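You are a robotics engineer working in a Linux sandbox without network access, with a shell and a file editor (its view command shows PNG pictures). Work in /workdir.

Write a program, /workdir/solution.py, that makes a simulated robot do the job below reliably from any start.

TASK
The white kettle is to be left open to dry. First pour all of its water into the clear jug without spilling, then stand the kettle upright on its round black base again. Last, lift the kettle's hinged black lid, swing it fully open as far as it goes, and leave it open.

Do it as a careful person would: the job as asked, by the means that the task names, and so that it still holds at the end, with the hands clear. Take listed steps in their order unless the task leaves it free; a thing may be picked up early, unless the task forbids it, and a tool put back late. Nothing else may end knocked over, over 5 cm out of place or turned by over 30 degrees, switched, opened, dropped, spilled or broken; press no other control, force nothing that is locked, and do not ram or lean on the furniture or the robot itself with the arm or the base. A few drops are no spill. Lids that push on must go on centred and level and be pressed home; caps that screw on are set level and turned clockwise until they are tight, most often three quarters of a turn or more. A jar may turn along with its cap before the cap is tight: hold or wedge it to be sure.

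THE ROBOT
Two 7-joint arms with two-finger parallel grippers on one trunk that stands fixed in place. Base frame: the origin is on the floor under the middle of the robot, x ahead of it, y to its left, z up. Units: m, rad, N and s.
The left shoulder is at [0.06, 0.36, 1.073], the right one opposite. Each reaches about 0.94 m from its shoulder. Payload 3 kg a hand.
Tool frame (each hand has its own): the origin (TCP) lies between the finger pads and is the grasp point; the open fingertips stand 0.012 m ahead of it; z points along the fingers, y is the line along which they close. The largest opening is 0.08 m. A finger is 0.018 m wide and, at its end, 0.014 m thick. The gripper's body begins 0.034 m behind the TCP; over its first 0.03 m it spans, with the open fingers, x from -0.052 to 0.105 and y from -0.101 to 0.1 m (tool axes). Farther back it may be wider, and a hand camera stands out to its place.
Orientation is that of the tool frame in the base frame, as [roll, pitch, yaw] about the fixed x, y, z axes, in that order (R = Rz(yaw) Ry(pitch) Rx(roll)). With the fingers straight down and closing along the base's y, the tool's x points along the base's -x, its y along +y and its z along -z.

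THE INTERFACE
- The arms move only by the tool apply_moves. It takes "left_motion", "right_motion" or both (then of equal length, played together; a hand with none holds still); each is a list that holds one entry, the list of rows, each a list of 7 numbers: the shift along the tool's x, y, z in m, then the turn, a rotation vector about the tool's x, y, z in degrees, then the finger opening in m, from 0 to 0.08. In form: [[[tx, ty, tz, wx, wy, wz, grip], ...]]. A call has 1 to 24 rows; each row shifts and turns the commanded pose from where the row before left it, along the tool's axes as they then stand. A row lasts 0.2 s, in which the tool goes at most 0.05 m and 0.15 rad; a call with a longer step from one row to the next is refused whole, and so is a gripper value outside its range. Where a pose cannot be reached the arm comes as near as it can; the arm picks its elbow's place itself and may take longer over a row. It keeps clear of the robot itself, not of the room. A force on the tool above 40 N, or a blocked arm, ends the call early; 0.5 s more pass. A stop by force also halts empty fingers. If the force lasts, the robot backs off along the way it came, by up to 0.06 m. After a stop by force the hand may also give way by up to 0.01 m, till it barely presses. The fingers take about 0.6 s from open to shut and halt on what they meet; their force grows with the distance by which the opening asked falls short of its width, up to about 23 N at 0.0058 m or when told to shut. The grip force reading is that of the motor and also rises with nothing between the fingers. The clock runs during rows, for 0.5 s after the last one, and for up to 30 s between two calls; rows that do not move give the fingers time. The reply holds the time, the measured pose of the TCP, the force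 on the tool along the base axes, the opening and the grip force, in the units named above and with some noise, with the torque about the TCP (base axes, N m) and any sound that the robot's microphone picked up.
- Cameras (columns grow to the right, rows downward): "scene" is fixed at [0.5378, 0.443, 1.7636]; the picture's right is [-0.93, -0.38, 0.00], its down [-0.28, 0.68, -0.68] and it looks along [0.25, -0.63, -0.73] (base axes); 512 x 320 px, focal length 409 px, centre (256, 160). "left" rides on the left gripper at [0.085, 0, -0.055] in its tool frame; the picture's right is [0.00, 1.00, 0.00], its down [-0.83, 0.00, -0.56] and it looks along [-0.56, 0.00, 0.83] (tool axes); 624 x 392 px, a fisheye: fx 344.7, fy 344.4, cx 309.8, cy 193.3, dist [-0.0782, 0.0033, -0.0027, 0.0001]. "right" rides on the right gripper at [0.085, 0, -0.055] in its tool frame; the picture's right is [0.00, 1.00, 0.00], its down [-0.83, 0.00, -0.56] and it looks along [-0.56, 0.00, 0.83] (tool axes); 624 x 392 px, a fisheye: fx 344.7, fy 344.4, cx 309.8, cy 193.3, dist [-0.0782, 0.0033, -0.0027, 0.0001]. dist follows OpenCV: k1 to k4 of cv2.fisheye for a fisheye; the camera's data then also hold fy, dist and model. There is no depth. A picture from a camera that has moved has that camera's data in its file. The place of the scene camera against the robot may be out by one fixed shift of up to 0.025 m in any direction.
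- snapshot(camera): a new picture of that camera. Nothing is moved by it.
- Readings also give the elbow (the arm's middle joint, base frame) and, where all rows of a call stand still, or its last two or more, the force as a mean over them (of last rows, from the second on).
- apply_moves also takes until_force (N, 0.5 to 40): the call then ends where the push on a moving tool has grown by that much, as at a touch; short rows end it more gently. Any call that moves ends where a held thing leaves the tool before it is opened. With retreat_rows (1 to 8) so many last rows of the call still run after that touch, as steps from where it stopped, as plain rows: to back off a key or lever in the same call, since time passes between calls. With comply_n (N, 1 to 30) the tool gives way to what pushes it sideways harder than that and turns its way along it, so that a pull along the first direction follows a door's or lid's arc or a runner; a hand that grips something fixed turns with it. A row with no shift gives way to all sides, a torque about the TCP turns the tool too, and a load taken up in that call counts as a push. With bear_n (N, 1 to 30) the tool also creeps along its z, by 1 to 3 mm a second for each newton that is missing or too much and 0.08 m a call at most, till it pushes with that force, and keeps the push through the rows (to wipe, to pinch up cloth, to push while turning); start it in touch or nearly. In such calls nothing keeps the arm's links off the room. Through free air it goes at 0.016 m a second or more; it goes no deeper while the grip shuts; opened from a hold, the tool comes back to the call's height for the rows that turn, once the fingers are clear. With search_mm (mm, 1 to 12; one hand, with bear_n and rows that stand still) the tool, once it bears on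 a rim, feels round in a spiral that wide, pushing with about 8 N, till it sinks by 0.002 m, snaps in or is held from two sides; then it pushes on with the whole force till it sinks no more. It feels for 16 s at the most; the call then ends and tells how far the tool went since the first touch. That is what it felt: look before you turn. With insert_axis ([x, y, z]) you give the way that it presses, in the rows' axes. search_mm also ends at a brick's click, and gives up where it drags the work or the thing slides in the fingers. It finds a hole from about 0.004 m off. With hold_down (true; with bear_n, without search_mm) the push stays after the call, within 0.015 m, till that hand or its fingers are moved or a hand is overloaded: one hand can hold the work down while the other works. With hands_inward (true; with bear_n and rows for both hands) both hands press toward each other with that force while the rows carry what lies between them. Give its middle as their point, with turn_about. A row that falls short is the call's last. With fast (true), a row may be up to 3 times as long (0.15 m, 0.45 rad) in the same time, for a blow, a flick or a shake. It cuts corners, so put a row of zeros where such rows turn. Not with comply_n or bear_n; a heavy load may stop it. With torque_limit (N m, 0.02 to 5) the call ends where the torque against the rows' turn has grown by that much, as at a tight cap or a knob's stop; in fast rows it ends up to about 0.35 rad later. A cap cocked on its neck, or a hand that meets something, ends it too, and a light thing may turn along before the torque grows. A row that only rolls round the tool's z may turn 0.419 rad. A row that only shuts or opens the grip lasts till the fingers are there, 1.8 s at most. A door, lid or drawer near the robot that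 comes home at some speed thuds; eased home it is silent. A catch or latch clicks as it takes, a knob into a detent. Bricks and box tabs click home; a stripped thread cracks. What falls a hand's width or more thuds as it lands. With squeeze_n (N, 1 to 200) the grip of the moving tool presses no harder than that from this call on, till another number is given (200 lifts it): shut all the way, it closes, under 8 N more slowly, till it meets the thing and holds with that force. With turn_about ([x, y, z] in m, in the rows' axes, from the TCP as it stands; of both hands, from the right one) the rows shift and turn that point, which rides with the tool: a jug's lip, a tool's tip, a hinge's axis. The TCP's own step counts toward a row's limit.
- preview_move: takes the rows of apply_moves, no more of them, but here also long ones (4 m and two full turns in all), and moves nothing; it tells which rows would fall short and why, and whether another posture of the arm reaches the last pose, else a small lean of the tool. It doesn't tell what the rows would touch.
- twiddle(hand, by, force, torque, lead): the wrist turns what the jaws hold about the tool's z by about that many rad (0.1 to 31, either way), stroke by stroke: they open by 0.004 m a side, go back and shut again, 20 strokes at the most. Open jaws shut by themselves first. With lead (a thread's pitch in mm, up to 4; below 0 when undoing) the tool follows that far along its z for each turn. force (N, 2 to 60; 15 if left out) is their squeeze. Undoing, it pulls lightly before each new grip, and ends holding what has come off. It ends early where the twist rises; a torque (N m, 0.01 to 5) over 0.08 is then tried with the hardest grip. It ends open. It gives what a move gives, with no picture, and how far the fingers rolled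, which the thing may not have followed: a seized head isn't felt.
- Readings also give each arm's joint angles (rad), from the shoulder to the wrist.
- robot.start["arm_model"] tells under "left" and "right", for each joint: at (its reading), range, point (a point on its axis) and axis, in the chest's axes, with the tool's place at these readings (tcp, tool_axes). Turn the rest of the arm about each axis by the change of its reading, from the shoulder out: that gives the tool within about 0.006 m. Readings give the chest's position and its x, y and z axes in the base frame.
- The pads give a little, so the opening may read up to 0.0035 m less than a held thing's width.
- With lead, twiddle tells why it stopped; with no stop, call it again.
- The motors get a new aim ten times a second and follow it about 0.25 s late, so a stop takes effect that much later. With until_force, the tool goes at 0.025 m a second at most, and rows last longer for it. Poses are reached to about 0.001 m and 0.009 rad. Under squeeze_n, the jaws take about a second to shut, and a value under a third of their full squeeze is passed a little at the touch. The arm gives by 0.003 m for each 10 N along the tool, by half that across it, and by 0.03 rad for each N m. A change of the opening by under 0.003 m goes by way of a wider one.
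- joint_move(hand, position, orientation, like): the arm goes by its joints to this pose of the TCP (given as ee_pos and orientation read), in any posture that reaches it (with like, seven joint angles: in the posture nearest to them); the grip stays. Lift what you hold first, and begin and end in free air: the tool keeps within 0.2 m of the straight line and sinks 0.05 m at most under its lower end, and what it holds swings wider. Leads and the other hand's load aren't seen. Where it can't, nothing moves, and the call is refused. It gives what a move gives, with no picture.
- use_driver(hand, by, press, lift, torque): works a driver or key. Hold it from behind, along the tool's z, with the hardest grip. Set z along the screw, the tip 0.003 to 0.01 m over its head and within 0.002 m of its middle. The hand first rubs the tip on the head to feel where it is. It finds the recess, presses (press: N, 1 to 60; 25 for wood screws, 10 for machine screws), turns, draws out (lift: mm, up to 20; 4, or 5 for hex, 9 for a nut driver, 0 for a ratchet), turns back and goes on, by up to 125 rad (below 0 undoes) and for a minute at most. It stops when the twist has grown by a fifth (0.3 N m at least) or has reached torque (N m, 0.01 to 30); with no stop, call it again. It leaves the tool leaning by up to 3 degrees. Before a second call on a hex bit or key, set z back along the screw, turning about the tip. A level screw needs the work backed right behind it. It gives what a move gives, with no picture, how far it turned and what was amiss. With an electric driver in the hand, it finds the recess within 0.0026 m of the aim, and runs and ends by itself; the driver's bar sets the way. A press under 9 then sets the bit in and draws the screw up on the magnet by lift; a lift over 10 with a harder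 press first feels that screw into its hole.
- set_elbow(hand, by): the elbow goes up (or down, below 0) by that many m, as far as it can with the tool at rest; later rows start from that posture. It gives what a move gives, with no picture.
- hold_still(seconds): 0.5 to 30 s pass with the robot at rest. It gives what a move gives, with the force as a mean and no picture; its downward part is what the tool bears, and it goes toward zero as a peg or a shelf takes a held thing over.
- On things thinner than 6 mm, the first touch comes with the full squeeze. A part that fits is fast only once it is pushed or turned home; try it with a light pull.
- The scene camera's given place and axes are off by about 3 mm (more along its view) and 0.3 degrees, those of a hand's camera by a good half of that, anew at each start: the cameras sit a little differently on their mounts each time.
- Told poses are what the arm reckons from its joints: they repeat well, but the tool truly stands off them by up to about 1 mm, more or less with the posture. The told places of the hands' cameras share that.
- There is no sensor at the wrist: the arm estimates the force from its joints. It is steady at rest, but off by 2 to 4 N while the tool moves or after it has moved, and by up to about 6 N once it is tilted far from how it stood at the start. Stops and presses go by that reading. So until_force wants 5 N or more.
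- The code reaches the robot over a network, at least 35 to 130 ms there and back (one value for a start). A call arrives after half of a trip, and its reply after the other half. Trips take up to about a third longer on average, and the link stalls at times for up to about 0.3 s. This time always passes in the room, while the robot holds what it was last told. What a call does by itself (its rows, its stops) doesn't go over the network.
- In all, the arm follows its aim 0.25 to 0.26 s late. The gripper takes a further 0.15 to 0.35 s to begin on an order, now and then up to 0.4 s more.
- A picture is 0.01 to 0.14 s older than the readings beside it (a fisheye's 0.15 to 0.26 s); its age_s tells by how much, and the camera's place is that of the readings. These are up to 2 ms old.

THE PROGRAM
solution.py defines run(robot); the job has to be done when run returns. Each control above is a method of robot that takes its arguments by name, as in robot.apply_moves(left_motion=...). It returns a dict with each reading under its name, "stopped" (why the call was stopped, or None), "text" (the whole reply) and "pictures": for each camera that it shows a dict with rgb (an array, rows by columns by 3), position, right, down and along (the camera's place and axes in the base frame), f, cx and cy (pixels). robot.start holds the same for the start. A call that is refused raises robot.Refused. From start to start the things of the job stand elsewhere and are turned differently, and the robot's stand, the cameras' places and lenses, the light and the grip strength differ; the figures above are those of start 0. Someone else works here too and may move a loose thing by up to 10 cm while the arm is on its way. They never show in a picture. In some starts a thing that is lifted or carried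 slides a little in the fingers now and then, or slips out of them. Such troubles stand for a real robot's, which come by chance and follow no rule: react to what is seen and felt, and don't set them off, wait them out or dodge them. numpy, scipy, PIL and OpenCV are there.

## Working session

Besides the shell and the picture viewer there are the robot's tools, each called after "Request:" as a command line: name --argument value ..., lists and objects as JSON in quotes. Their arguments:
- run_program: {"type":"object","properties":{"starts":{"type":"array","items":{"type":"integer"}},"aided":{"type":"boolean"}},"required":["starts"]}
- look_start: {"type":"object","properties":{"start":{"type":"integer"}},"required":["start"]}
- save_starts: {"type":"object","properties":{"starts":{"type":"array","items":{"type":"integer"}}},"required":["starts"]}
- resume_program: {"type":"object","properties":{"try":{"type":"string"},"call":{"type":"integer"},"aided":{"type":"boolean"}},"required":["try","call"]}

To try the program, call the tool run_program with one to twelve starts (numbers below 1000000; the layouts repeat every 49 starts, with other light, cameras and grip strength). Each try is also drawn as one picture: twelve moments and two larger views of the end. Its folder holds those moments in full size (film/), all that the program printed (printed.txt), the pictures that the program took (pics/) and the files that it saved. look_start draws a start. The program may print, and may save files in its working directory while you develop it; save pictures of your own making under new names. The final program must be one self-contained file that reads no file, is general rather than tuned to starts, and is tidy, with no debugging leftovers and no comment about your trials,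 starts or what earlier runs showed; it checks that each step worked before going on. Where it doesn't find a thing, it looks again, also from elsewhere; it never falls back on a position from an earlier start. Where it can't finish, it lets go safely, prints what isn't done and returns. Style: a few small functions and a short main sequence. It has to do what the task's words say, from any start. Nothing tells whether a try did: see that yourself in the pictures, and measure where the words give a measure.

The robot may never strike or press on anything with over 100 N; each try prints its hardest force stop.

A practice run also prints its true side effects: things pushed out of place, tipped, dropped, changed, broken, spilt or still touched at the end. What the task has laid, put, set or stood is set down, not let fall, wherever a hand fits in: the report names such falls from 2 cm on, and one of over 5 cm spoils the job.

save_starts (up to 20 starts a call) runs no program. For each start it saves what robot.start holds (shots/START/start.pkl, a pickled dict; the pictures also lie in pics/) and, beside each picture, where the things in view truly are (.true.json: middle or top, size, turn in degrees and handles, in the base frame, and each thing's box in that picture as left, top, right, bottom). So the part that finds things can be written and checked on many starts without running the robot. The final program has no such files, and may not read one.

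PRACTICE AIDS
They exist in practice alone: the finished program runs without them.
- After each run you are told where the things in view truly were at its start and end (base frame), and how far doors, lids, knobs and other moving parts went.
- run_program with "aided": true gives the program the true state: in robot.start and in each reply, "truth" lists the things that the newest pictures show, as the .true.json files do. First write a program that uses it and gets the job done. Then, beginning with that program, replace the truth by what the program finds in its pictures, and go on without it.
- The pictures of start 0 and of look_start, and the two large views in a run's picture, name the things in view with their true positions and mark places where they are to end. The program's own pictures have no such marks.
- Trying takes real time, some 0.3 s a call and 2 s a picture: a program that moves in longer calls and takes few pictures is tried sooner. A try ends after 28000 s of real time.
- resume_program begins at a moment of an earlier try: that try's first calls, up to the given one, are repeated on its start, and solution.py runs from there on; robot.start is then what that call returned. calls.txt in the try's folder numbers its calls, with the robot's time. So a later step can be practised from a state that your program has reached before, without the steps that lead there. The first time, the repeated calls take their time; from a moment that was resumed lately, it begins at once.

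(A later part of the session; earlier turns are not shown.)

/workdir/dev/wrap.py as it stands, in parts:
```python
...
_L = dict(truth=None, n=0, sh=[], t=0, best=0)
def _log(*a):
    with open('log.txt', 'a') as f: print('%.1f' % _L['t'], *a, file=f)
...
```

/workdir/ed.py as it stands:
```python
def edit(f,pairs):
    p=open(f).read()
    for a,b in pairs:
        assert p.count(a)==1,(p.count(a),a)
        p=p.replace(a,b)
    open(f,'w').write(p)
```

```bash
cd /workdir && ls runs | tail -20 && ls runs/041_start237 && cat runs/041_start237/calls.txt | tail -15 && cat runs/041_start237/printed.txt
```

```text
038_start219
039_start231
040_start217
040_start219
040_start231
040_start31
040_start34
040_start40
041_start237
041_start238
041_start239
041_start240
041_start241
041_start242
041_start243
041_start244
041_start245
041_start246
041_start247
041_start248
calls.txt
film
film.png
pics
printed.txt
solution.py
25 66.2 s apply_moves
26 69.4 s apply_moves
27 69.5 s snapshot
28 69.8 s snapshot
29 74.0 s apply_moves
30 74.1 s snapshot
31 77.5 s apply_moves
32 77.6 s snapshot
33 82.3 s apply_moves
34 82.4 s snapshot
35 87.9 s apply_moves
36 88.0 s snapshot
37 97.0 s apply_moves
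38 97.1 s snapshot
39 99.7 s apply_moves
Trouble: the controller broke the call off; the robot may have moved
Trouble in letting go: the arm cannot carry the kettle there
Not done: pouring the water into the jug, standing the kettle on its base, opening the lid
```

```bash
cd /workdir && cat fin/p3.py
```

```text
class Trouble(Exception):
    """Something is not seen, or has not worked."""


def check(condition, complaint):
    if not condition:
        raise Trouble(complaint)


def size(m):
    """The lengths of a pose's shift and of its turn (rad)."""
    return np.linalg.norm(twist(m).reshape(2, 3), axis=1)


class Hand:
    """One arm with its gripper and its camera."""

    def __init__(self, robot, side):
        self.robot, self.side, self.reply = robot, side, robot.start
        self.home, self.home_joints = self.pose(), self.reading("joint angles")
        self.opening, self.engaged, self.mount_error = 0.08, False, np.zeros(3)
        self.picture = self.develop(robot.start)
        self.mount = inv(pose(self.picture.eye, self.picture.axes.T)) @ self.home

    def reading(self, name):
        return self.reply[f"{self.side}_{name}"]

    def pose(self):
        axes = Rotation.from_euler("xyz", self.reading("orientation")).as_matrix()
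        return pose(self.reading("ee_pos"), axes)

    def holds(self):
        return 0.012 < self.reading("gripper_width") < 0.044

    def lift(self):
        return self.reading("wrist_force")[2]

    def play(self, steps, **options):
        """Play the steps as rows; gives why they were stopped, if they were."""
        rows = [[*s[:3].tolist(), *np.degrees(s[3:]).tolist(), self.opening] for s in steps]
        self.reply = self.robot.apply_moves(**{f"{self.side}_motion": [rows]}, **options)
        return self.reply["stopped"]

    def follow(self, path, step=0.035, swing=0.11, **options):
        """Go along path(0) to path(1) with soft starts and stops; tells whether the end is reached."""
        marks = [path(t) for t in np.linspace(0, 1, 21)]
        rows = sum(max(size(inv(a) @ b) / (step, swing)) for a, b in zip(marks, marks[1:]))
        calls = int(rows / 17) + 1
        n = int(rows / calls * 1.25) + 2
        ramp = np.minimum(np.arange(1, n + 1), np.arange(n, 0, -1)).clip(1, max(1, n / 5))
        for call in range(calls):
            off = inv(path(call / calls)) @ self.pose()
            poses = [path((call + t) / calls) @ blend(off, pose(), t)
                     for t in np.cumsum([0, *ramp, 0]) / ramp.sum()]
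            stopped = self.play([twist(inv(a) @ b) for a, b in zip(poses, poses[1:])], **options)
            check(not stopped, stopped)
        return all(size(inv(path(1)) @ self.pose()) < (0.01, 0.1))

    def go(self, goal, **options):
        start = self.pose()
        return self.follow(lambda t: blend(start, goal, t), **options)

    def jump(self, goal, joints):
        angles = Rotation.from_matrix(goal[:3, :3]).as_euler("xyz")
        self.reply = self.robot.joint_move(hand=self.side, position=goal[:3, 3].tolist(),
                                           orientation=angles.tolist(), like=list(joints))
        check(not self.reply["stopped"], self.reply["stopped"])

    def sink(self, depth):
        """Go straight down till something bears the load; tells whether anything did."""
        down = np.r_[-depth / 24 * self.pose()[2, :3], 0, 0, 0]
        return bool(self.play([down] * 24, until_force=8))

    def rest(self, seconds):
        self.reply = self.robot.hold_still(seconds=seconds)

    def fingers(self, opening, squeeze=200):
        self.opening = opening
        self.play([np.zeros(6)], squeeze_n=squeeze)

    def release(self):
        """Open and draw back, if the fingers are at something."""
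        if self.engaged:
            self.fingers(0.05)
            self.go(self.pose() @ STAND_OFF, step=0.015)
            self.engaged = False

    def develop(self, reply):
        """This hand's picture in a reply, with the camera's place put right by the open fingers."""
        data = reply["pictures"][self.side]
        if self.opening == 0.08 and not self.mount_error.any():
            self.mount_error = mount_error(Picture(data), self.pose())
        return Picture(data, self.mount_error)

    def snap(self):
        self.picture = self.develop(self.robot.snapshot(camera=self.side))
        return self.picture

    def look(self, eye, target):
        """Take a picture of the target from the eye's place, with the camera under the hand."""
        along = unit(target - eye)
        right = unit(np.cross(Z, along))
        goal = pose(eye, np.column_stack([right, np.cross(along, right), along])) @ self.mount
        if size(inv(goal) @ self.pose())[0] > 0.02:
            self.opening = 0.08
            self.go(goal)
        return self.snap()

    def look_for(self, thing, place, view, find):
        """What 'find' makes of this view of the place or, failing that, of views near it."""
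        eye, target = place + view
        for farther, round_by in ((1, 0), (1.12, 10), (1.12, -10)):
            found = find(self.look(target + farther * apply(turn(Z, round_by), eye - target), target))
            if found is not None:
                return found
        raise Trouble(f"{thing} is not to be seen")


# Views: an eye and a target, from a thing's place on the counter.
FIRST_VIEW = np.array([(-0.18, -0.22, 0.34), (0, -0.02, 0.12)])
SIDE_VIEW = np.array([(-0.08, -0.36, 0.27), (0, 0, 0.13)])
LID_VIEW = np.array([(-0.28, -0.14, 0.36), (0, 0, 0.2)])
JUG_VIEW = np.array([(-0.24, 0, 0.47), (0, 0, 0.18)])
POUR_VIEW = np.array([(-0.32, -0.37, 0.33), (0, -0.05, 0.255)])

# Grips, in the kettle's frame. The left hand takes the handle's top bar from the side with one
# finger under it, and pours by rolling its wrist; for that the spout has to point to PICK_HEADING.
POST_GRIP = pose((-0.1245, 0, 0.125)) @ turn(Z, -25) @ turn(Y, 116)
BAR_GRIP = pose(TOP_BAR) @ turn(Y, 5) @ turn(Z, -80) @ turn(X, -90) @ turn(Y, 90) @ pose(-PAD_MIDDLE * Z)
BAR_POSTURE = (0.7, 0.65, 0.15, 1.5, -2.3, 0.7, -2.2)
STAND_OFF = pose(-0.09 * Z)
PICK_HEADING, POUR_HEADING = 57, 76
LID_STOP = 82


def knob_grip(angle):
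    return pose(apply(hinged(angle), KNOB)) @ turn(Y, 165 - 0.61 * angle)


def hanging(kettle):
    """The kettle swung nose down round its top bar, where its weight twists the grip less."""
    return kettle @ pose(TOP_BAR) @ turn(Y, 18) @ pose(-TOP_BAR)


def over_jug(jug, tipped, back, height):
    """The tipped kettle, with its lip so far back from and over the middle of the jug's mouth."""
    lip = stand(jug, POUR_HEADING) @ pose((-back, 0, JUG_RIM + height))
    return lip @ turn(Y, tipped) @ pose(-LIP)


class Job:
    """The two hands, and what they last saw of the things."""

    def __init__(self, robot):
        self.robot, self.left, self.right = robot, Hand(robot, "left"), Hand(robot, "right")
        self.kettle = None  # the pose in which it last stood
        self.hold = None  # the left hand's pose in the frame of the kettle that it carries
        self.tare = 0  # the upward force that the left hand reads without the kettle
        self.grips = 0  # how often the left hand has taken it
        self.trail = []  # the poses by which it was carried to the jug
        self.base = self.jug = None
        self.level = JUG_FLOOR  # of the water in the jug

    def search_kettle(self):
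        pictures = [Picture(p) for p in self.robot.start["pictures"].values()]
        for y in (-0.3, 0, 0.3):
            rough = kettle_anywhere(pictures)
            pictures.append(self.right.look(*(rough[:3, 3] + FIRST_VIEW)))
            kettle = standing_kettle(pictures[-1], rough)
            if kettle is not None:
                return kettle
            pictures.append(self.right.look(np.array([0.45, y, 1.35]), np.array([0.8, y, 0.85])))
        raise Trouble("the kettle is not to be seen")

    def find_kettle(self, view=SIDE_VIEW, outline=standing_outline):
        self.kettle = self.right.look_for("the standing kettle", self.kettle[:3, 3], view,
                                          lambda p: standing_kettle(p, self.kettle, outline))
        check(tilt(self.kettle) < 8, "the kettle does not stand upright")

    def see_lid(self):
        self.find_kettle(LID_VIEW, body_outline)
        angle = lid_angle(self.right.picture, self.kettle)
        return angle if angle > 4 else 0

    def find_jug(self):
        for y in (0.3, 0.4, 0.2, 0.6):
            middle = self.base + (0.08, y, 0)
            self.jug = jug_near(self.left.look(*(middle + JUG_VIEW)), middle, 0.18, self.level)
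            if self.jug is not None:
                return
        raise Trouble("the jug is not to be seen")

    def take(self, hand, grip, squeeze=200, lid=0):
        """Grip the standing kettle, after a last look from close by."""
        hand.opening, hand.engaged = 0.05, True
        hand.go(self.kettle @ grip @ STAND_OFF)
        seen = kettle_still_there(hand.snap(), self.kettle, lid)
        check(seen is not None and size(inv(self.kettle) @ seen)[0] < 0.012, "the kettle has moved")
        if hand is self.right:  # the left one sees it less well than the side view did
            self.kettle = seen
        check(hand.go(self.kettle @ grip, step=0.012, until_force=12), "the kettle is out of reach")
        hand.fingers(0, squeeze)
        check(hand.holds(), "the fingers missed the kettle")

    def turn_kettle(self):
        """Turn the kettle where it stands, so that the left hand can take it."""
        if self.kettle is None:
            self.kettle = self.search_kettle()
        else:
            self.find_kettle()
        if abs(PICK_HEADING - heading(self.kettle)) > 4:
            self.take(self.right, POST_GRIP)
            start, by = self.kettle, PICK_HEADING - heading(self.kettle)
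            self.kettle = start @ turn(Z, by)
            self.right.follow(lambda t: start @ turn(Z, t * by) @ POST_GRIP, swing=0.04)
            self.right.release()
        self.find_kettle()
        check(abs(PICK_HEADING - heading(self.kettle)) < 6, "the kettle has not turned")
        if self.base is None:
            self.base = self.kettle[:3, 3]

    def held(self):
        return self.left.pose() @ inv(self.hold)

    def carries(self):
        """Whether the kettle is in the left hand, if only hanging on a finger."""
        return self.hold is not None and (self.left.holds() or self.tare - self.left.lift() > 4)

    def carry(self, goal, swing=0.04):
        """Bring the held kettle to this pose, its lip in a straight line."""
        a, b, hold = self.held() @ pose(LIP), goal @ pose(LIP), pose(-LIP) @ self.hold
        reached = self.left.follow(lambda t: blend(a, b, t) @ hold, 0.012, swing)
        check(reached, "the arm cannot carry the kettle there")

    def advance(self, goal, swing=0.04):
        """Carry the kettle on, and note the way back."""
        self.carry(goal, swing)
        if tilt(goal) < 65:
            self.trail.append(goal)
        check(self.left.holds(), "the kettle has slipped off the pads")

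    def retrace(self):
        self.right.look(*(self.base + SIDE_VIEW))
        while self.trail:
            self.carry(self.trail.pop(), 0.055)

    def track(self, place, view, outline):
        """See how the kettle now lies in the fingers."""
        seen = self.right.look_for("the held kettle", place, view,
                                   lambda p: held_kettle(p, self.held(), outline))
        self.hold = inv(seen) @ self.left.pose()

    def check_grip(self):
        """The bar has to lie near the middle of the pads; each new grip is allowed a little more."""
        off_middle = abs(apply(inv(self.hold), TOP_BAR)[2] - PAD_MIDDLE)
        firm = self.left.holds() and off_middle < 0.003 + 0.001 * self.grips
        check(firm, "the kettle has slid in the fingers")

    def pick_up(self):
        self.left.jump(pose(0.15 * Z) @ self.kettle @ BAR_GRIP @ pose(-0.12 * Z), BAR_POSTURE)
        self.take(self.left, BAR_GRIP)
        self.grips += 1
        self.hold, self.tare = inv(self.kettle) @ self.left.pose(), self.left.lift()
        self.left.go(pose(0.04 * Z) @ self.left.pose(), step=0.004)
        self.left.rest(1)
        self.track(self.base, SIDE_VIEW, standing_outline)
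        self.check_grip()
        self.carry(pose(0.13 * Z) @ hanging(self.kettle))
        self.track(self.base, SIDE_VIEW, lifted_outline)
        self.check_grip()

    def aim(self):
        """Bring the spout over the jug, and follow the jug if it has been moved."""
        between = (PICK_HEADING + POUR_HEADING) / 2
        self.advance(stand(self.kettle[:3, 3] + (-0.04, 0.02, 0.25), between, 18))
        for _ in range(4):
            aimed_at = self.jug
            self.advance(over_jug(aimed_at, 45, 0.04, 0.16))
            self.jug = self.right.look_for("the jug", aimed_at, POUR_VIEW,
                                           lambda p: jug_near(p, aimed_at, 0.13, self.level))
            self.track(self.jug, POUR_VIEW, lifted_outline)
            self.check_grip()
            if np.linalg.norm(self.jug - aimed_at) < 0.02:
                self.jug = (self.jug + aimed_at) / 2
                return
        raise Trouble("the jug keeps moving")

    def tip(self, angle, seconds=0):
        """Tip the kettle, its wall clear of the jug's rim; gives the rise of the water in the jug."""
        height = 0.022 + 0.05 / np.tan(np.radians(min(angle, 90)))
        self.advance(over_jug(self.jug, angle, 0.018, height), 0.012 if 70 < angle < 100 else 0.03)
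        if seconds:
            self.left.rest(seconds)
        self.track(self.jug, POUR_VIEW, lifted_outline)
        level = water_level(self.right.picture, self.jug)
        in_place = jug_near(self.right.picture, self.jug, 0.012, level, 0.3) is not None
        check(in_place, "the jug is not under the spout")
        rise, self.level = level - self.level, level
        return rise

    def pour(self):
        """Tip the kettle bit by bit; until the water runs, a grip that has slid is cause to go back."""
        for angle in (60, 70, 77):
            self.tip(angle)
            self.check_grip()
        for angle in (84, 91, 98, 112):
            self.tip(angle)
        drained = any(self.tip(112, 2) < 0.002 and tilt(self.held()) > 106 for _ in range(5))
        check(drained, "the kettle has not drained")
        check(self.level > JUG_FLOOR + 0.008, "no water has reached the jug")

    def set_down(self):
        """Lower the kettle into its base: by sight, and the last bit by feel."""
        self.carry(stand(self.base + 0.13 * Z, PICK_HEADING))
        found = self.right.look_for("the base", self.base, SIDE_VIEW, lambda p: base_near(p, self.base))
        self.base = np.r_[found[:2], self.base[2]]
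        self.kettle = stand(self.base, PICK_HEADING)
        self.track(self.base, SIDE_VIEW, lifted_outline)
        for height in (0.05, 0.025, 0.012):
            self.carry(pose(height * Z) @ self.kettle)
            self.track(self.base, SIDE_VIEW, standing_outline)
        self.carry(pose(0.012 * Z) @ self.kettle)
        check(self.left.sink(0.024), "the base does not bear the kettle")
        self.hold = None

    def rescue(self):
        """Put the carried kettle back: by sight if that works, else by feel where it stood."""
        if not self.left.holds():
            self.hold = self.hold @ pose(0.018 * Z)  # the bar lies behind the pads
        self.retrace()
        try:
            self.set_down()
        except Trouble:
            self.carry(pose(0.07 * Z) @ self.kettle)
            check(self.left.sink(0.11), "nothing bears the kettle")

    def let_go(self):
        """Free both hands, the left one only once it carries nothing."""
        if self.carries():
            self.rescue()
        self.hold, self.trail = None, []
        self.right.release()
        if self.left.engaged:
            self.left.release()
            self.left.go(pose(0.15 * Z) @ self.left.pose())
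        self.left.jump(self.left.home, self.left.home_joints)


def empty_kettle(job):
    job.turn_kettle()
    job.find_jug()
    job.pick_up()
    job.aim()
    job.pour()


def put_kettle_back(job):
    if job.hold is None:
        job.turn_kettle()
        job.pick_up()
    job.retrace()
    job.set_down()
    job.let_go()
    job.find_kettle()
    foot = job.kettle[:3, 3]
    base = job.right.look_for("the base", foot, SIDE_VIEW, lambda p: base_near(p, foot, base_front))
    seated = np.linalg.norm(foot[:2] - base[:2]) < 0.007 and tilt(job.kettle) < 1.5
    check(seated, "the kettle does not sit in its base")


def open_lid(job):
    start, end = job.see_lid(), LID_STOP + 4
    job.take(job.right, knob_grip(start), squeeze=10, lid=start)
    job.right.follow(lambda t: job.kettle @ knob_grip(start + t * (end - start)), 0.008, 0.04)
    job.right.release()
    check(job.see_lid() > LID_STOP - 5, "the lid is not fully open")
    check(tilt(job.kettle) < 1.5, "the kettle has been tilted in its base")


def attempt(job, step):
    """Do a step; after any trouble let go and begin it anew. Tells whether it got done."""
    for _ in range(4):
        try:
            step(job)
            return True
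        except (Trouble, job.robot.Refused) as trouble:
            print("Trouble:", trouble)
        try:
            job.let_go()
        except (Trouble, job.robot.Refused) as trouble:
            print("Trouble in letting go:", trouble)
            return False
    return False


def run(robot):
    job = Job(robot)
    steps = [(empty_kettle, "pouring the water into the jug"),
             (put_kettle_back, "standing the kettle on its base"),
             (open_lid, "opening the lid")]
    for done, (step, _) in enumerate(steps):
        if not attempt(job, step):
            print("Not done:", ", ".join(name for _, name in steps[done:]))
            return
    print("The water is in the jug, and the kettle stands open on its base.")
```

View /workdir/runs/041_start237/film.png

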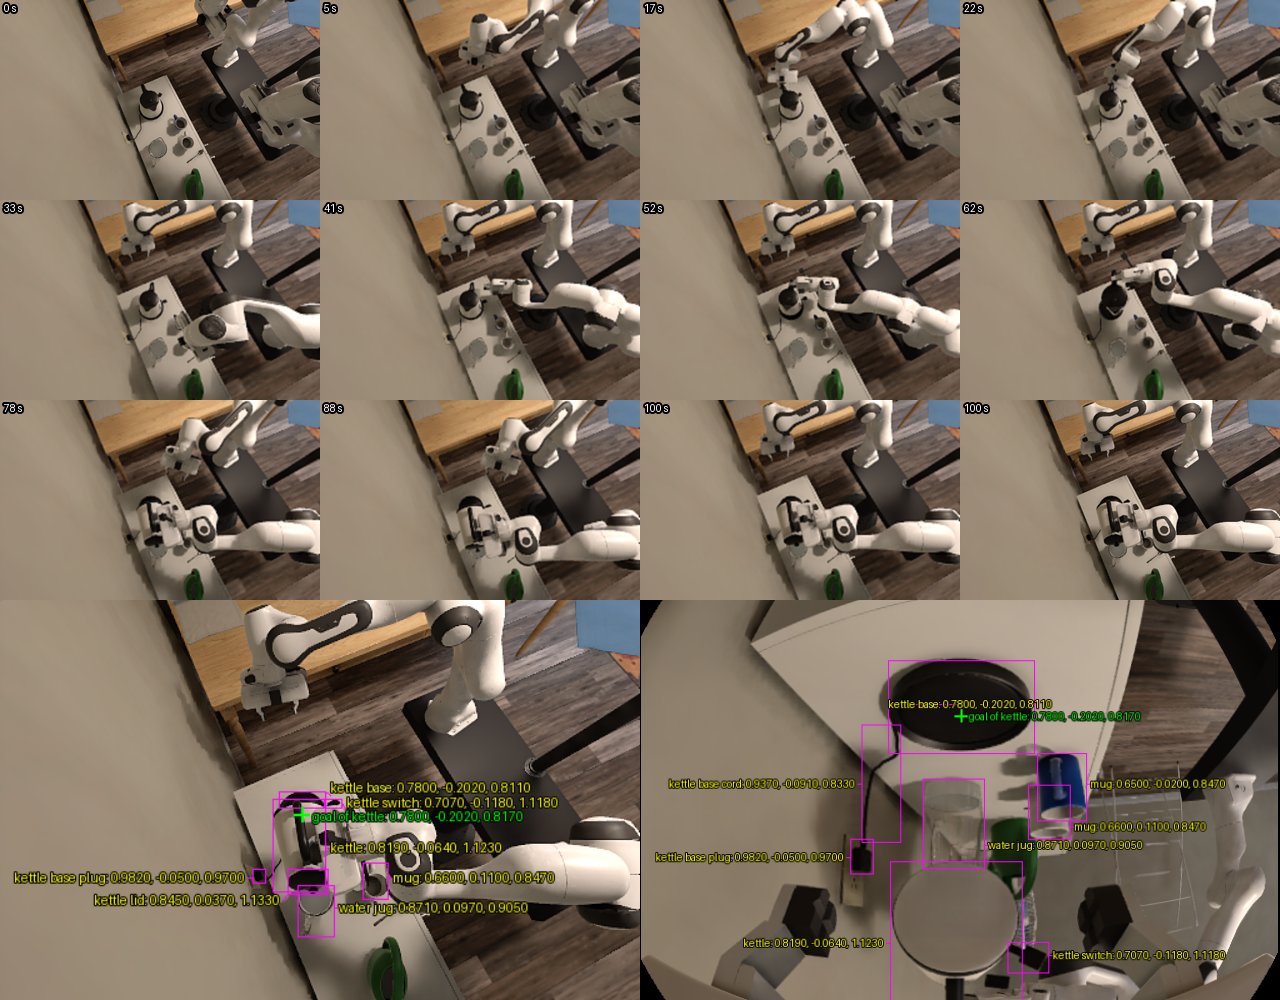

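```bash
cd /workdir && for d in runs/041_*; do echo $d $(tail -3 $d/calls.txt | tr '\n' '|') $(stat -c %y $d/printed.txt | cut -c12-19) ; done; cat runs/041_start242/calls.txt | sed -n 30,60p; diff runs/040_start40/solution.py runs/041_start237/solution.py | head -60
```

```text
runs/041_start237 37 97.0 s apply_moves|38 97.1 s snapshot|39 99.7 s apply_moves| 05:47:02
runs/041_start238 38 95.9 s apply_moves|39 96.0 s snapshot|40 98.8 s apply_moves| 05:47:03
runs/041_start239 37 94.8 s apply_moves|38 94.9 s snapshot|39 98.1 s apply_moves| 05:47:14
runs/041_start240 38 97.2 s apply_moves|39 97.4 s snapshot|40 100.5 s apply_moves| 05:47:58
runs/041_start241 38 95.6 s apply_moves|39 95.8 s snapshot|40 99.0 s apply_moves| 05:47:12
runs/041_start242 79 186.5 s apply_moves|80 189.5 s apply_moves|81 189.6 s snapshot| 05:51:06
runs/041_start243 125 277.9 s apply_moves|126 280.9 s apply_moves|127 280.9 s snapshot| 05:52:42
runs/041_start244 37 90.5 s apply_moves|38 90.6 s snapshot|39 93.6 s apply_moves| 05:46:23
runs/041_start245 37 91.7 s apply_moves|38 91.7 s snapshot|39 94.7 s apply_moves| 05:46:38
runs/041_start246 37 94.3 s apply_moves|38 94.5 s snapshot|39 97.6 s apply_moves| 05:47:23
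runs/041_start247 37 91.3 s apply_moves|38 91.3 s snapshot|39 94.4 s apply_moves| 05:46:17
runs/041_start248 79 190.7 s apply_moves|80 193.7 s apply_moves|81 193.8 s snapshot| 05:51:23
30 71.8 s snapshot
31 76.8 s apply_moves
32 76.8 s snapshot
33 81.8 s apply_moves
34 81.9 s snapshot
35 85.9 s apply_moves
36 89.3 s apply_moves
37 89.5 s snapshot
38 93.2 s apply_moves
39 96.4 s apply_moves
40 96.5 s snapshot
41 101.7 s apply_moves
42 101.8 s snapshot
43 105.6 s apply_moves
44 105.7 s snapshot
45 107.7 s apply_moves
46 110.2 s hold_still
47 110.3 s snapshot
48 114.1 s apply_moves
49 114.2 s snapshot
50 119.4 s apply_moves
51 122.6 s apply_moves
52 126.7 s apply_moves
53 131.1 s apply_moves
54 131.2 s snapshot
55 131.3 s snapshot
56 134.9 s apply_moves
57 135.0 s snapshot
58 137.6 s apply_moves
59 137.7 s snapshot
60 140.0 s apply_moves
591a592
>         """Carry the kettle on, and note the way back."""
638c639,640
<             if np.linalg.norm(self.jug - aimed_at) < 0.015:
---
>             if np.linalg.norm(self.jug - aimed_at) < 0.02:
>                 self.jug = (self.jug + aimed_at) / 2
650c652
<         in_place = jug_near(self.right.picture, self.jug, 0.009, level, 0.3) is not None
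---
>         in_place = jug_near(self.right.picture, self.jug, 0.012, level, 0.3) is not None
655a658
>         """Tip the kettle bit by bit; until the water runs, a grip that has slid is cause to go back."""
759,811d761
< 
< 
< # ---------------------------------------------------------------- practice logging (not in the final file)
< import pickle as _pk, sys as _sys, time as _time
< _run = run
< _L = dict(truth=None, n=0, sh=[], t=0, best=0)
< def _log(*a):
<     with open('log.txt', 'a') as f: print('%.1f' % _L['t'], *a, file=f)
< def _ktrue():
<     T = {t['name']: t for t in _L['truth'] or []}
<     if 'kettle' not in T or 'kettle lid' not in T: return None
<     k = T['kettle']; l = T['kettle lid']
<     M = np.array([[-0.0315,0,0.114],[-0.125,0,0.129],[-0.062,0,0.215],[-0.062,-0.1,0.215]]); W = np.array([k['centre'],k['handles'][0],l['pivot'],np.array(l['pivot'])+0.1*np.array(l['axis'])])
<     R = Rotation.align_vectors(W-W.mean(0), M-M.mean(0))[0].as_matrix(); return pose(W.mean(0)-R@M.mean(0), R)
< def _jtrue():
<     for j in _L['truth'] or []:
<         if j['name'] == 'water jug':
<             a = np.radians(j['yaw']); return np.array([j['centre'][0]-0.0245*np.cos(a), j['centre'][1]-0.0245*np.sin(a), 0.8])
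< class _Proxy:
<     def __init__(s, r): s.r = r; s.start = r.start; s.Refused = r.Refused
<     def __getattr__(s, name):
<         def f(**kw):
<             r = getattr(s.r, name)(**kw); _L['n'] += 1; _L['t'] = r.get('time', _L['t'])
<             if name == 'snapshot': _L['truth'] = r.get('truth')
<             else:
<                 h = 'left' if ('left_motion' in kw or kw.get('hand') == 'left' or name == 'hold_still') else 'right'
<                 _log('  #%d' % _L['n'], name, h, r[h+'_ee_pos'], 'F', r[h+'_wrist_force'], 'w', r[h+'_gripper_width'], r[h+'_finger_force'], 'q', np.round(r[h+'_joint angles'], 1).tolist(), 'STOP ' + r['stopped'] if r['stopped'] else '')
<             return r
<         return f
< def _spy(name):
<     g = globals()[name]
<     def f(*a, **k):
<         _L['sh'] = []; r = g(*a, **k); s = ''
<         if isinstance(r, np.ndarray) and r.shape == (4, 4):
<             s = 'K %s head %.1f tilt %.1f' % (np.round(r[:3, 3], 4), heading(r), tilt(r)); K = _ktrue()
<             if K is not None and name != 'kettle_anywhere': s += ' ERR %s lip %s' % (np.round(twist(inv(K) @ r) * ([1e3]*3+[57.3]*3), 1).tolist(), np.round(1e3*(apply(r, LIP)-apply(K, LIP)), 1).tolist())
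<             if name == 'held_kettle': s += ' hold ' + str(np.round(twist(inv(pose(TOP_BAR)) @ BAR_GRIP @ inv(_L['job'].left.pose()) @ r @ pose(TOP_BAR)) * ([1e3]*3+[57.3]*3), 1).tolist())
<         elif r is not None:
<             s = str(np.round(r, 4)); J = _jtrue()
<             if name == 'jug_near' and J is not None: s += ' ERR ' + str(np.round(1e3*(r-J), 1).tolist())
<         _log('#%d' % _L['n'], name, s or 'NONE', 'share %.2f' % max(_L['sh'], default=0) if name != 'jug_near' else 'share %.2f' % _L['best'])
<         return r
<     globals()[name] = f
< _refine, _js, _Job = refine, jug_score, Job
< def refine(*a, **k):
<     r = _refine(*a, **k); _L['sh'].append(r[1]); return r
```

```bash
cd /workdir && cat dev/wrap.py | sed -n 1,80p; cat mk.sh; cat runs/041_start237/calls.txt | sed -n 20,42p; ls runs/041_start237/pics | tail -8
```

```text
# ---------------------------------------------------------------- practice logging (not in the final file)
import pickle as _pk, sys as _sys, time as _time
_run = run
_L = dict(truth=None, n=0, sh=[], t=0, best=0)
def _log(*a):
    with open('log.txt', 'a') as f: print('%.1f' % _L['t'], *a, file=f)
def _ktrue():
    T = {t['name']: t for t in _L['truth'] or []}
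    if 'kettle' not in T or 'kettle lid' not in T: return None
    k = T['kettle']; l = T['kettle lid']
    M = np.array([[-0.0315,0,0.114],[-0.125,0,0.129],[-0.062,0,0.215],[-0.062,-0.1,0.215]]); W = np.array([k['centre'],k['handles'][0],l['pivot'],np.array(l['pivot'])+0.1*np.array(l['axis'])])
    R = Rotation.align_vectors(W-W.mean(0), M-M.mean(0))[0].as_matrix(); return pose(W.mean(0)-R@M.mean(0), R)
def _jtrue():
    for j in _L['truth'] or []:
        if j['name'] == 'water jug':
            a = np.radians(j['yaw']); return np.array([j['centre'][0]-0.0245*np.cos(a), j['centre'][1]-0.0245*np.sin(a), 0.8])
class _Proxy:
    def __init__(s, r): s.r = r; s.start = r.start; s.Refused = r.Refused
    def __getattr__(s, name):
        def f(**kw):
            r = getattr(s.r, name)(**kw); _L['n'] += 1; _L['t'] = r.get('time', _L['t'])
            if name == 'snapshot': _L['truth'] = r.get('truth')
            else:
                h = 'left' if ('left_motion' in kw or kw.get('hand') == 'left' or name == 'hold_still') else 'right'
                _log('  #%d' % _L['n'], name, h, r[h+'_ee_pos'], 'F', r[h+'_wrist_force'], 'w', r[h+'_gripper_width'], r[h+'_finger_force'], 'q', np.round(r[h+'_joint angles'], 1).tolist(), 'STOP ' + r['stopped'] if r['stopped'] else '')
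            return r
        return f
def _spy(name):
    g = globals()[name]
    def f(*a, **k):
        _L['sh'] = []; r = g(*a, **k); s = ''
        if isinstance(r, np.ndarray) and r.shape == (4, 4):
            s = 'K %s head %.1f tilt %.1f' % (np.round(r[:3, 3], 4), heading(r), tilt(r)); K = _ktrue()
            if K is not None and name != 'kettle_anywhere': s += ' ERR %s lip %s' % (np.round(twist(inv(K) @ r) * ([1e3]*3+[57.3]*3), 1).tolist(), np.round(1e3*(apply(r, LIP)-apply(K, LIP)), 1).tolist())
            if name == 'held_kettle': s += ' hold ' + str(np.round(twist(inv(pose(TOP_BAR)) @ BAR_GRIP @ inv(_L['job'].left.pose()) @ r @ pose(TOP_BAR)) * ([1e3]*3+[57.3]*3), 1).tolist())
        elif r is not None:
            s = str(np.round(r, 4)); J = _jtrue()
            if name == 'jug_near' and J is not None: s += ' ERR ' + str(np.round(1e3*(r-J), 1).tolist())
        _log('#%d' % _L['n'], name, s or 'NONE', 'share %.2f' % max(_L['sh'], default=0) if name != 'jug_near' else 'share %.2f' % _L['best'])
        return r
    globals()[name] = f
_refine, _js, _Job = refine, jug_score, Job
def refine(*a, **k):
    r = _refine(*a, **k); _L['sh'].append(r[1]); return r
def jug_score(*a):
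    r = _js(*a); _L['best'] = r.max(); return r
def Job(robot):
    _L['job'] = _Job(robot); return _L['job']
for _n in 'kettle_anywhere standing_kettle kettle_still_there held_kettle base_near lid_angle jug_near water_level'.split(): _spy(_n)
def run(robot):
    _run(_Proxy(robot))
#!/bin/bash
# mk.sh [extra files]: final parts plus practice files
cd /workdir && cat fin/p1.py fin/p2.py fin/p3.py "$@" > solution.py && python -c "import solution" && wc -l solution.py
20 52.3 s hold_still
21 52.4 s snapshot
22 56.8 s apply_moves
23 57.0 s snapshot
24 61.9 s apply_moves
25 66.2 s apply_moves
26 69.4 s apply_moves
27 69.5 s snapshot
28 69.8 s snapshot
29 74.0 s apply_moves
30 74.1 s snapshot
31 77.5 s apply_moves
32 77.6 s snapshot
33 82.3 s apply_moves
34 82.4 s snapshot
35 87.9 s apply_moves
36 88.0 s snapshot
37 97.0 s apply_moves
38 97.1 s snapshot
39 99.7 s apply_moves
044_right.json
044_right.png
046_right.json
046_right.png
049_right.json
049_right.png
053_right.json
053_right.png
```

```bash
cd /workdir && python - <<'E'
from ed import edit
edit('dev/wrap.py', [("""            r = getattr(s.r, name)(**kw); _L['n'] += 1; _L['t'] = r.get('time', _L['t'])
""", """            t0 = _time.time()
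            try: r = getattr(s.r, name)(**kw)
            except Exception as e:
                _log('EXC', type(e), repr(e), name, 'real %.1f' % (_time.time() - t0), kw); raise
            _L['n'] += 1; _L['t'] = r.get('time', _L['t']); _L['real'] = _time.time() - t0
"""), ("'STOP ' + r['stopped'] if r['stopped'] else '')", "'STOP ' + r['stopped'] if r['stopped'] else '', 'rows', len((kw.get(h+'_motion') or [[]])[0]), 'real %.1f' % _L['real'])")])
E
./mk.sh dev/wrap.py; nproc; uptime
```

```text
818 solution.py
2
 05:54:37 up 11:11,  0 users,  load average: 0.02, 0.10, 0.07
```

Request:
run_program --starts '[237,244,247]'

```text
start 237: the program ran to its end; ended at 190 s after 79 calls; force stops 0; side effects: none; picture: runs/042_start237/film.png
truly, at the start (base frame, m): kettle middle [0.78, -0.233, 0.914], turned -90.0 degrees; water jug middle [0.871, 0.097, 0.905], turned 49.0 degrees; kettle base top [0.78, -0.202, 0.817], turned 180.0 degrees; kettle lid middle [0.781, -0.205, 1.015], turned to -0.0 degrees (shut 0.0, open 82.0)
truly, at the end (base frame, m): kettle middle [0.763, -0.228, 0.914], turned -122.0 degrees; water jug middle [0.871, 0.097, 0.905], turned 49.0 degrees; kettle base top [0.78, -0.202, 0.817], turned 180.0 degrees; kettle lid middle [0.752, -0.247, 1.072], turned to 82.0 degrees (shut 0.0, open 82.0); kettle switch middle [0.668, -0.197, 0.838], turned to 0.0 degrees (shut 0.0, open 14.0); kettle base middle [0.78, -0.202, 0.811], turned -90.0 degrees; mug middle [0.65, -0.02, 0.847], turned -80.0 degrees
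truly, parts that move: kettle lid turns from 0 (shut) to 82 (open) degrees: -0 at the start, -0 to 82 on the way, 82 at the end; kettle switch turns from 0 (shut) to 14 (open) degrees: 0 at the start, 0 to 0 on the way, 0 at the end
The water is in the jug, and the kettle stands open on its base.

start 244: the program ran to its end; ended at 182 s after 79 calls; force stops 0; side effects: none; picture: runs/042_start244/film.png
truly, at the start (base frame, m): kettle middle [0.78, -0.184, 0.914], turned -90.0 degrees; water jug middle [0.857, 0.152, 0.905], turned -180.0 degrees; kettle lid middle [0.78, -0.156, 1.015], turned to -0.0 degrees (shut 0.0, open 82.0)
truly, at the end (base frame, m): kettle middle [0.763, -0.178, 0.914], turned -123.0 degrees; water jug middle [0.857, 0.152, 0.905], turned -180.0 degrees; kettle lid middle [0.751, -0.197, 1.072], turned to 82.0 degrees (shut 0.0, open 82.0); kettle switch middle [0.669, -0.146, 0.838], turned to 0.0 degrees (shut 0.0, open 14.0); kettle base middle [0.78, -0.152, 0.811], turned -90.0 degrees; mug middle [0.65, 0.03, 0.847], turned -80.0 degrees
truly, parts that move: kettle lid turns from 0 (shut) to 82 (open) degrees: -0 at the start, -0 to 82 on the way, 82 at the end; kettle switch turns from 0 (shut) to 14 (open) degrees: 0 at the start, 0 to 0 on the way, 0 at the end
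The water is in the jug, and the kettle stands open on its base.

start 247: the program ran to its end; ended at 185 s after 79 calls; force stops 0; side effects: none; picture: runs/042_start247/film.png
truly, at the start (base frame, m): kettle middle [0.78, -0.133, 0.914], turned -90.0 degrees; water jug middle [0.89, 0.197, 0.905], turned 156.0 degrees; kettle base top [0.78, -0.102, 0.817], turned 180.0 degrees; kettle lid middle [0.781, -0.105, 1.015], turned to -0.0 degrees (shut 0.0, open 82.0)
truly, at the end (base frame, m): kettle middle [0.762, -0.126, 0.914], turned -123.0 degrees; water jug middle [0.89, 0.197, 0.905], turned 156.0 degrees; kettle base top [0.78, -0.102, 0.817], turned 180.0 degrees; kettle lid middle [0.75, -0.145, 1.072], turned to 82.0 degrees (shut 0.0, open 82.0); kettle switch middle [0.668, -0.094, 0.838], turned to 0.0 degrees (shut 0.0, open 14.0); kettle base middle [0.78, -0.102, 0.811], turned -90.0 degrees; mug middle [0.65, 0.08, 0.847], turned -80.0 degrees
truly, parts that move: kettle lid turns from 0 (shut) to 82 (open) degrees: -0 at the start, -0 to 82 on the way, 82 at the end; kettle switch turns from 0 (shut) to 14 (open) degrees: 0 at the start, 0 to 0 on the way, 0 at the end
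The water is in the jug, and the kettle stands open on its base.
```

```bash
cd /workdir; for s in 237 244 247; do echo == $s; grep -n "rows" runs/042_start$s/log.txt | awk '{print $1,$2,$3,$4,$(NF-3),$(NF-2),$(NF-1),$NF}' | sed -n 15,42p | tr '\n' ';'; echo; done; sed -n 28,48p runs/042_start237/calls.txt
```

```text
== 237
21:53.7 #20 hold_still left rows 0 real 7.0;23:57.7 #22 apply_moves left rows 12 real 13.4;25:63.1 #24 apply_moves left rows 19 real 15.6;26:67.3 #25 apply_moves left rows 18 real 14.4;27:70.5 #26 apply_moves right rows 13 real 11.4;30:75.3 #29 apply_moves left rows 14 real 12.9;34:78.9 #31 apply_moves left rows 11 real 40.5;38:83.7 #33 apply_moves left rows 16 real 122.2;42:89.3 #35 apply_moves left rows 18 real 58.3;46:95.3 #37 apply_moves left rows 24 real 337.8;50:100.4 #39 apply_moves left rows 19 real 475.7;54:104.5 #41 apply_moves left rows 13 real 169.2;58:106.4 #43 apply_moves left rows 3 real 8.4;59:109.0 #44 hold_still left rows 0 real 16.3;63:113.0 #46 apply_moves right rows 13 real 20.3;64:118.4 #48 apply_moves left rows 23 real 28.0;65:121.5 #49 apply_moves left rows 12 real 17.7;66:125.7 #50 apply_moves left rows 18 real 25.2;67:130.2 #51 apply_moves left rows 19 real 25.1;70:134.1 #54 apply_moves left rows 11 real 19.4;72:136.7 #56 apply_moves left rows 5 real 13.8;74:139.3 #58 apply_moves left rows 4 real 11.7;76:141.6 #60 apply_moves left rows 3 real 11.8;77:145.6 #61 apply_moves left rows 24 real 19.9;78:147.8 #62 apply_moves left rows 1 real 9.5;79:150.4 #63 apply_moves left rows 10 real 9.9;80:152.6 #64 apply_moves left rows 8 real 8.3;81:157.1 #65 joint_move left rows 0 real 14.0;
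== 244
21:52.1 #20 hold_still left rows 0 real 4.9;23:56.0 #22 apply_moves left rows 12 real 13.0;25:61.2 #24 apply_moves left rows 19 real 16.9;26:66.0 #25 apply_moves left rows 21 real 15.0;27:69.1 #26 apply_moves right rows 13 real 9.5;30:73.6 #29 apply_moves left rows 13 real 17.0;34:77.2 #31 apply_moves left rows 11 real 52.6;38:81.8 #33 apply_moves left rows 16 real 126.6;42:85.9 #35 apply_moves left rows 15 real 53.5;46:90.2 #37 apply_moves left rows 16 real 344.5;50:94.6 #39 apply_moves left rows 16 real 404.5;54:98.3 #41 apply_moves left rows 12 real 164.7;58:100.1 #43 apply_moves left rows 3 real 12.6;59:102.6 #44 hold_still left rows 0 real 21.1;63:106.7 #46 apply_moves right rows 13 real 24.2;64:111.9 #48 apply_moves left rows 23 real 28.7;65:115.1 #49 apply_moves left rows 13 real 19.3;66:119.8 #50 apply_moves left rows 21 real 29.8;67:124.2 #51 apply_moves left rows 19 real 22.8;70:128.0 #54 apply_moves left rows 11 real 20.0;72:130.6 #56 apply_moves left rows 5 real 13.1;74:133.0 #58 apply_moves left rows 4 real 14.2;76:135.5 #60 apply_moves left rows 3 real 11.2;77:139.1 #61 apply_moves left rows 24 real 21.0;78:140.7 #62 apply_moves left rows 1 real 8.3;79:143.3 #63 apply_moves left rows 10 real 12.4;80:145.4 #64 apply_moves left rows 8 real 8.7;81:149.7 #65 joint_move left rows 0 real 17.6;
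== 247
21:52.6 #20 hold_still left rows 0 real 5.3;23:56.7 #22 apply_moves left rows 12 real 14.6;25:62.0 #24 apply_moves left rows 19 real 16.7;26:67.1 #25 apply_moves left rows 22 real 15.9;27:70.1 #26 apply_moves right rows 12 real 12.1;30:74.8 #29 apply_moves left rows 14 real 13.1;34:79.1 #31 apply_moves left rows 12 real 50.4;38:83.7 #33 apply_moves left rows 16 real 116.5;42:88.0 #35 apply_moves left rows 16 real 60.3;46:92.3 #37 apply_moves left rows 16 real 372.3;50:96.8 #39 apply_moves left rows 16 real 406.7;54:100.9 #41 apply_moves left rows 13 real 161.7;58:102.9 #43 apply_moves left rows 3 real 12.9;59:105.5 #44 hold_still left rows 0 real 15.0;63:109.1 #46 apply_moves right rows 12 real 17.9;64:114.4 #48 apply_moves left rows 23 real 29.4;65:117.6 #49 apply_moves left rows 13 real 17.9;66:122.6 #50 apply_moves left rows 22 real 28.0;67:127.0 #51 apply_moves left rows 19 real 23.2;70:130.7 #54 apply_moves left rows 11 real 18.9;72:133.6 #56 apply_moves left rows 5 real 15.2;74:136.2 #58 apply_moves left rows 4 real 11.1;76:138.4 #60 apply_moves left rows 3 real 11.2;77:142.1 #61 apply_moves left rows 24 real 19.9;78:143.7 #62 apply_moves left rows 1 real 8.3;79:146.3 #63 apply_moves left rows 10 real 10.8;80:148.4 #64 apply_moves left rows 8 real 8.7;81:152.6 #65 joint_move left rows 0 real 16.5;
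28 71.1 s snapshot
29 75.3 s apply_moves
30 75.4 s snapshot
31 78.9 s apply_moves
32 79.0 s snapshot
33 83.7 s apply_moves
34 83.8 s snapshot
35 89.3 s apply_moves
36 89.4 s snapshot
37 95.3 s apply_moves
38 95.4 s snapshot
39 100.4 s apply_moves
40 100.5 s snapshot
41 104.5 s apply_moves
42 104.6 s snapshot
43 106.4 s apply_moves
44 109.0 s hold_still
45 109.1 s snapshot
46 113.0 s apply_moves
47 113.1 s snapshot
48 118.4 s apply_moves
```

```bash
cd /workdir && ls runs | grep -E "^03[3-9]" | tr '\n' ' '; echo; diff final_v2.py final_v3.py; d=$(ls -d runs/*_start230); sed -n 28,75p $d/calls.txt | tr '\n' ';'
```

```text
033_start219 034_start219 035_start219 036_start231 037_start219 038_start219 039_start231 
234c234,235
<     step = np.maximum(np.linalg.norm(apply(where, rows[:, :3]) - picture.eye, axis=1) / picture.f, 0.0007)
---
>     distance = np.linalg.norm(apply(where, rows[:, :3]) - picture.eye, axis=1)
>     step = np.maximum(distance / picture.f, 0.0007)
513a515
>         self.grips = 0  # how often the left hand has taken it
589a592
>         """Carry the kettle on, and note the way back."""
591c594,595
<         self.trail.append(goal)
---
>         if tilt(goal) < 65:
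>             self.trail.append(goal)
597c601
<             self.carry(self.trail.pop())
---
>             self.carry(self.trail.pop(), 0.055)
606,607c610,613
<         off_middle = apply(inv(self.hold), TOP_BAR)[2] - PAD_MIDDLE
<         check(self.left.holds() and abs(off_middle) < 0.006, "the kettle slides in the fingers")
---
>         """The bar has to lie near the middle of the pads; each new grip is allowed a little more."""
>         off_middle = abs(apply(inv(self.hold), TOP_BAR)[2] - PAD_MIDDLE)
>         firm = self.left.holds() and off_middle < 0.003 + 0.001 * self.grips
>         check(firm, "the kettle has slid in the fingers")
611a618
>         self.grips += 1
632c639,640
<             if np.linalg.norm(self.jug - aimed_at) < 0.015:
---
>             if np.linalg.norm(self.jug - aimed_at) < 0.02:
>                 self.jug = (self.jug + aimed_at) / 2
636c644
<     def tip(self, angle, seconds):
---
>     def tip(self, angle, seconds=0):
639,640c647,649
<         self.advance(over_jug(self.jug, angle, 0.018, height), 0.04 if angle <= 70 else 0.012)
<         self.left.rest(seconds)
---
>         self.advance(over_jug(self.jug, angle, 0.018, height), 0.012 if 70 < angle < 100 else 0.03)
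>         if seconds:
>             self.left.rest(seconds)
643c652
<         in_place = jug_near(self.right.picture, self.jug, 0.009, level, 0.3) is not None
---
>         in_place = jug_near(self.right.picture, self.jug, 0.012, level, 0.3) is not None
649,651c658,664
<         for angle in (60, *range(70, 113, 7)):
<             self.tip(angle, 1)
<         drained = any(self.tip(112, 3) < 0.002 and tilt(self.held()) > 106 for _ in range(5))
---
>         """Tip the kettle bit by bit; until the water runs, a grip that has slid is cause to go back."""
>         for angle in (60, 70, 77):
>             self.tip(angle)
>             self.check_grip()
>         for angle in (84, 91, 98, 112):
>             self.tip(angle)
>         drained = any(self.tip(112, 2) < 0.002 and tilt(self.held()) > 106 for _ in range(5))
28 69.0 s snapshot;29 73.0 s apply_moves;30 74.5 s hold_still;31 74.6 s snapshot;32 78.0 s apply_moves;33 79.6 s hold_still;34 79.6 s snapshot;35 84.4 s apply_moves;36 85.9 s hold_still;37 86.0 s snapshot;38 91.8 s apply_moves;39 93.3 s hold_still;40 93.4 s snapshot;41 99.5 s apply_moves;42 101.0 s hold_still;43 101.0 s snapshot;44 105.6 s apply_moves;45 107.1 s hold_still;46 107.2 s snapshot;47 111.5 s apply_moves;48 113.1 s hold_still;49 113.1 s snapshot;50 117.4 s apply_moves;51 119.0 s hold_still;52 119.0 s snapshot;53 121.7 s apply_moves;54 125.2 s hold_still;55 125.3 s snapshot;56 129.1 s apply_moves;57 129.1 s snapshot;58 130.3 s apply_moves;59 131.4 s apply_moves;60 133.2 s apply_moves;61 135.2 s apply_moves;62 136.9 s apply_moves;63 138.7 s apply_moves;64 140.4 s apply_moves;65 142.2 s apply_moves;66 144.4 s apply_moves;67 147.7 s apply_moves;68 152.2 s apply_moves;69 156.6 s apply_moves;70 156.6 s snapshot;71 156.7 s snapshot;72 160.0 s apply_moves;73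 160.1 s snapshot;74 162.4 s apply_moves;75 162.4 s snapshot;
```

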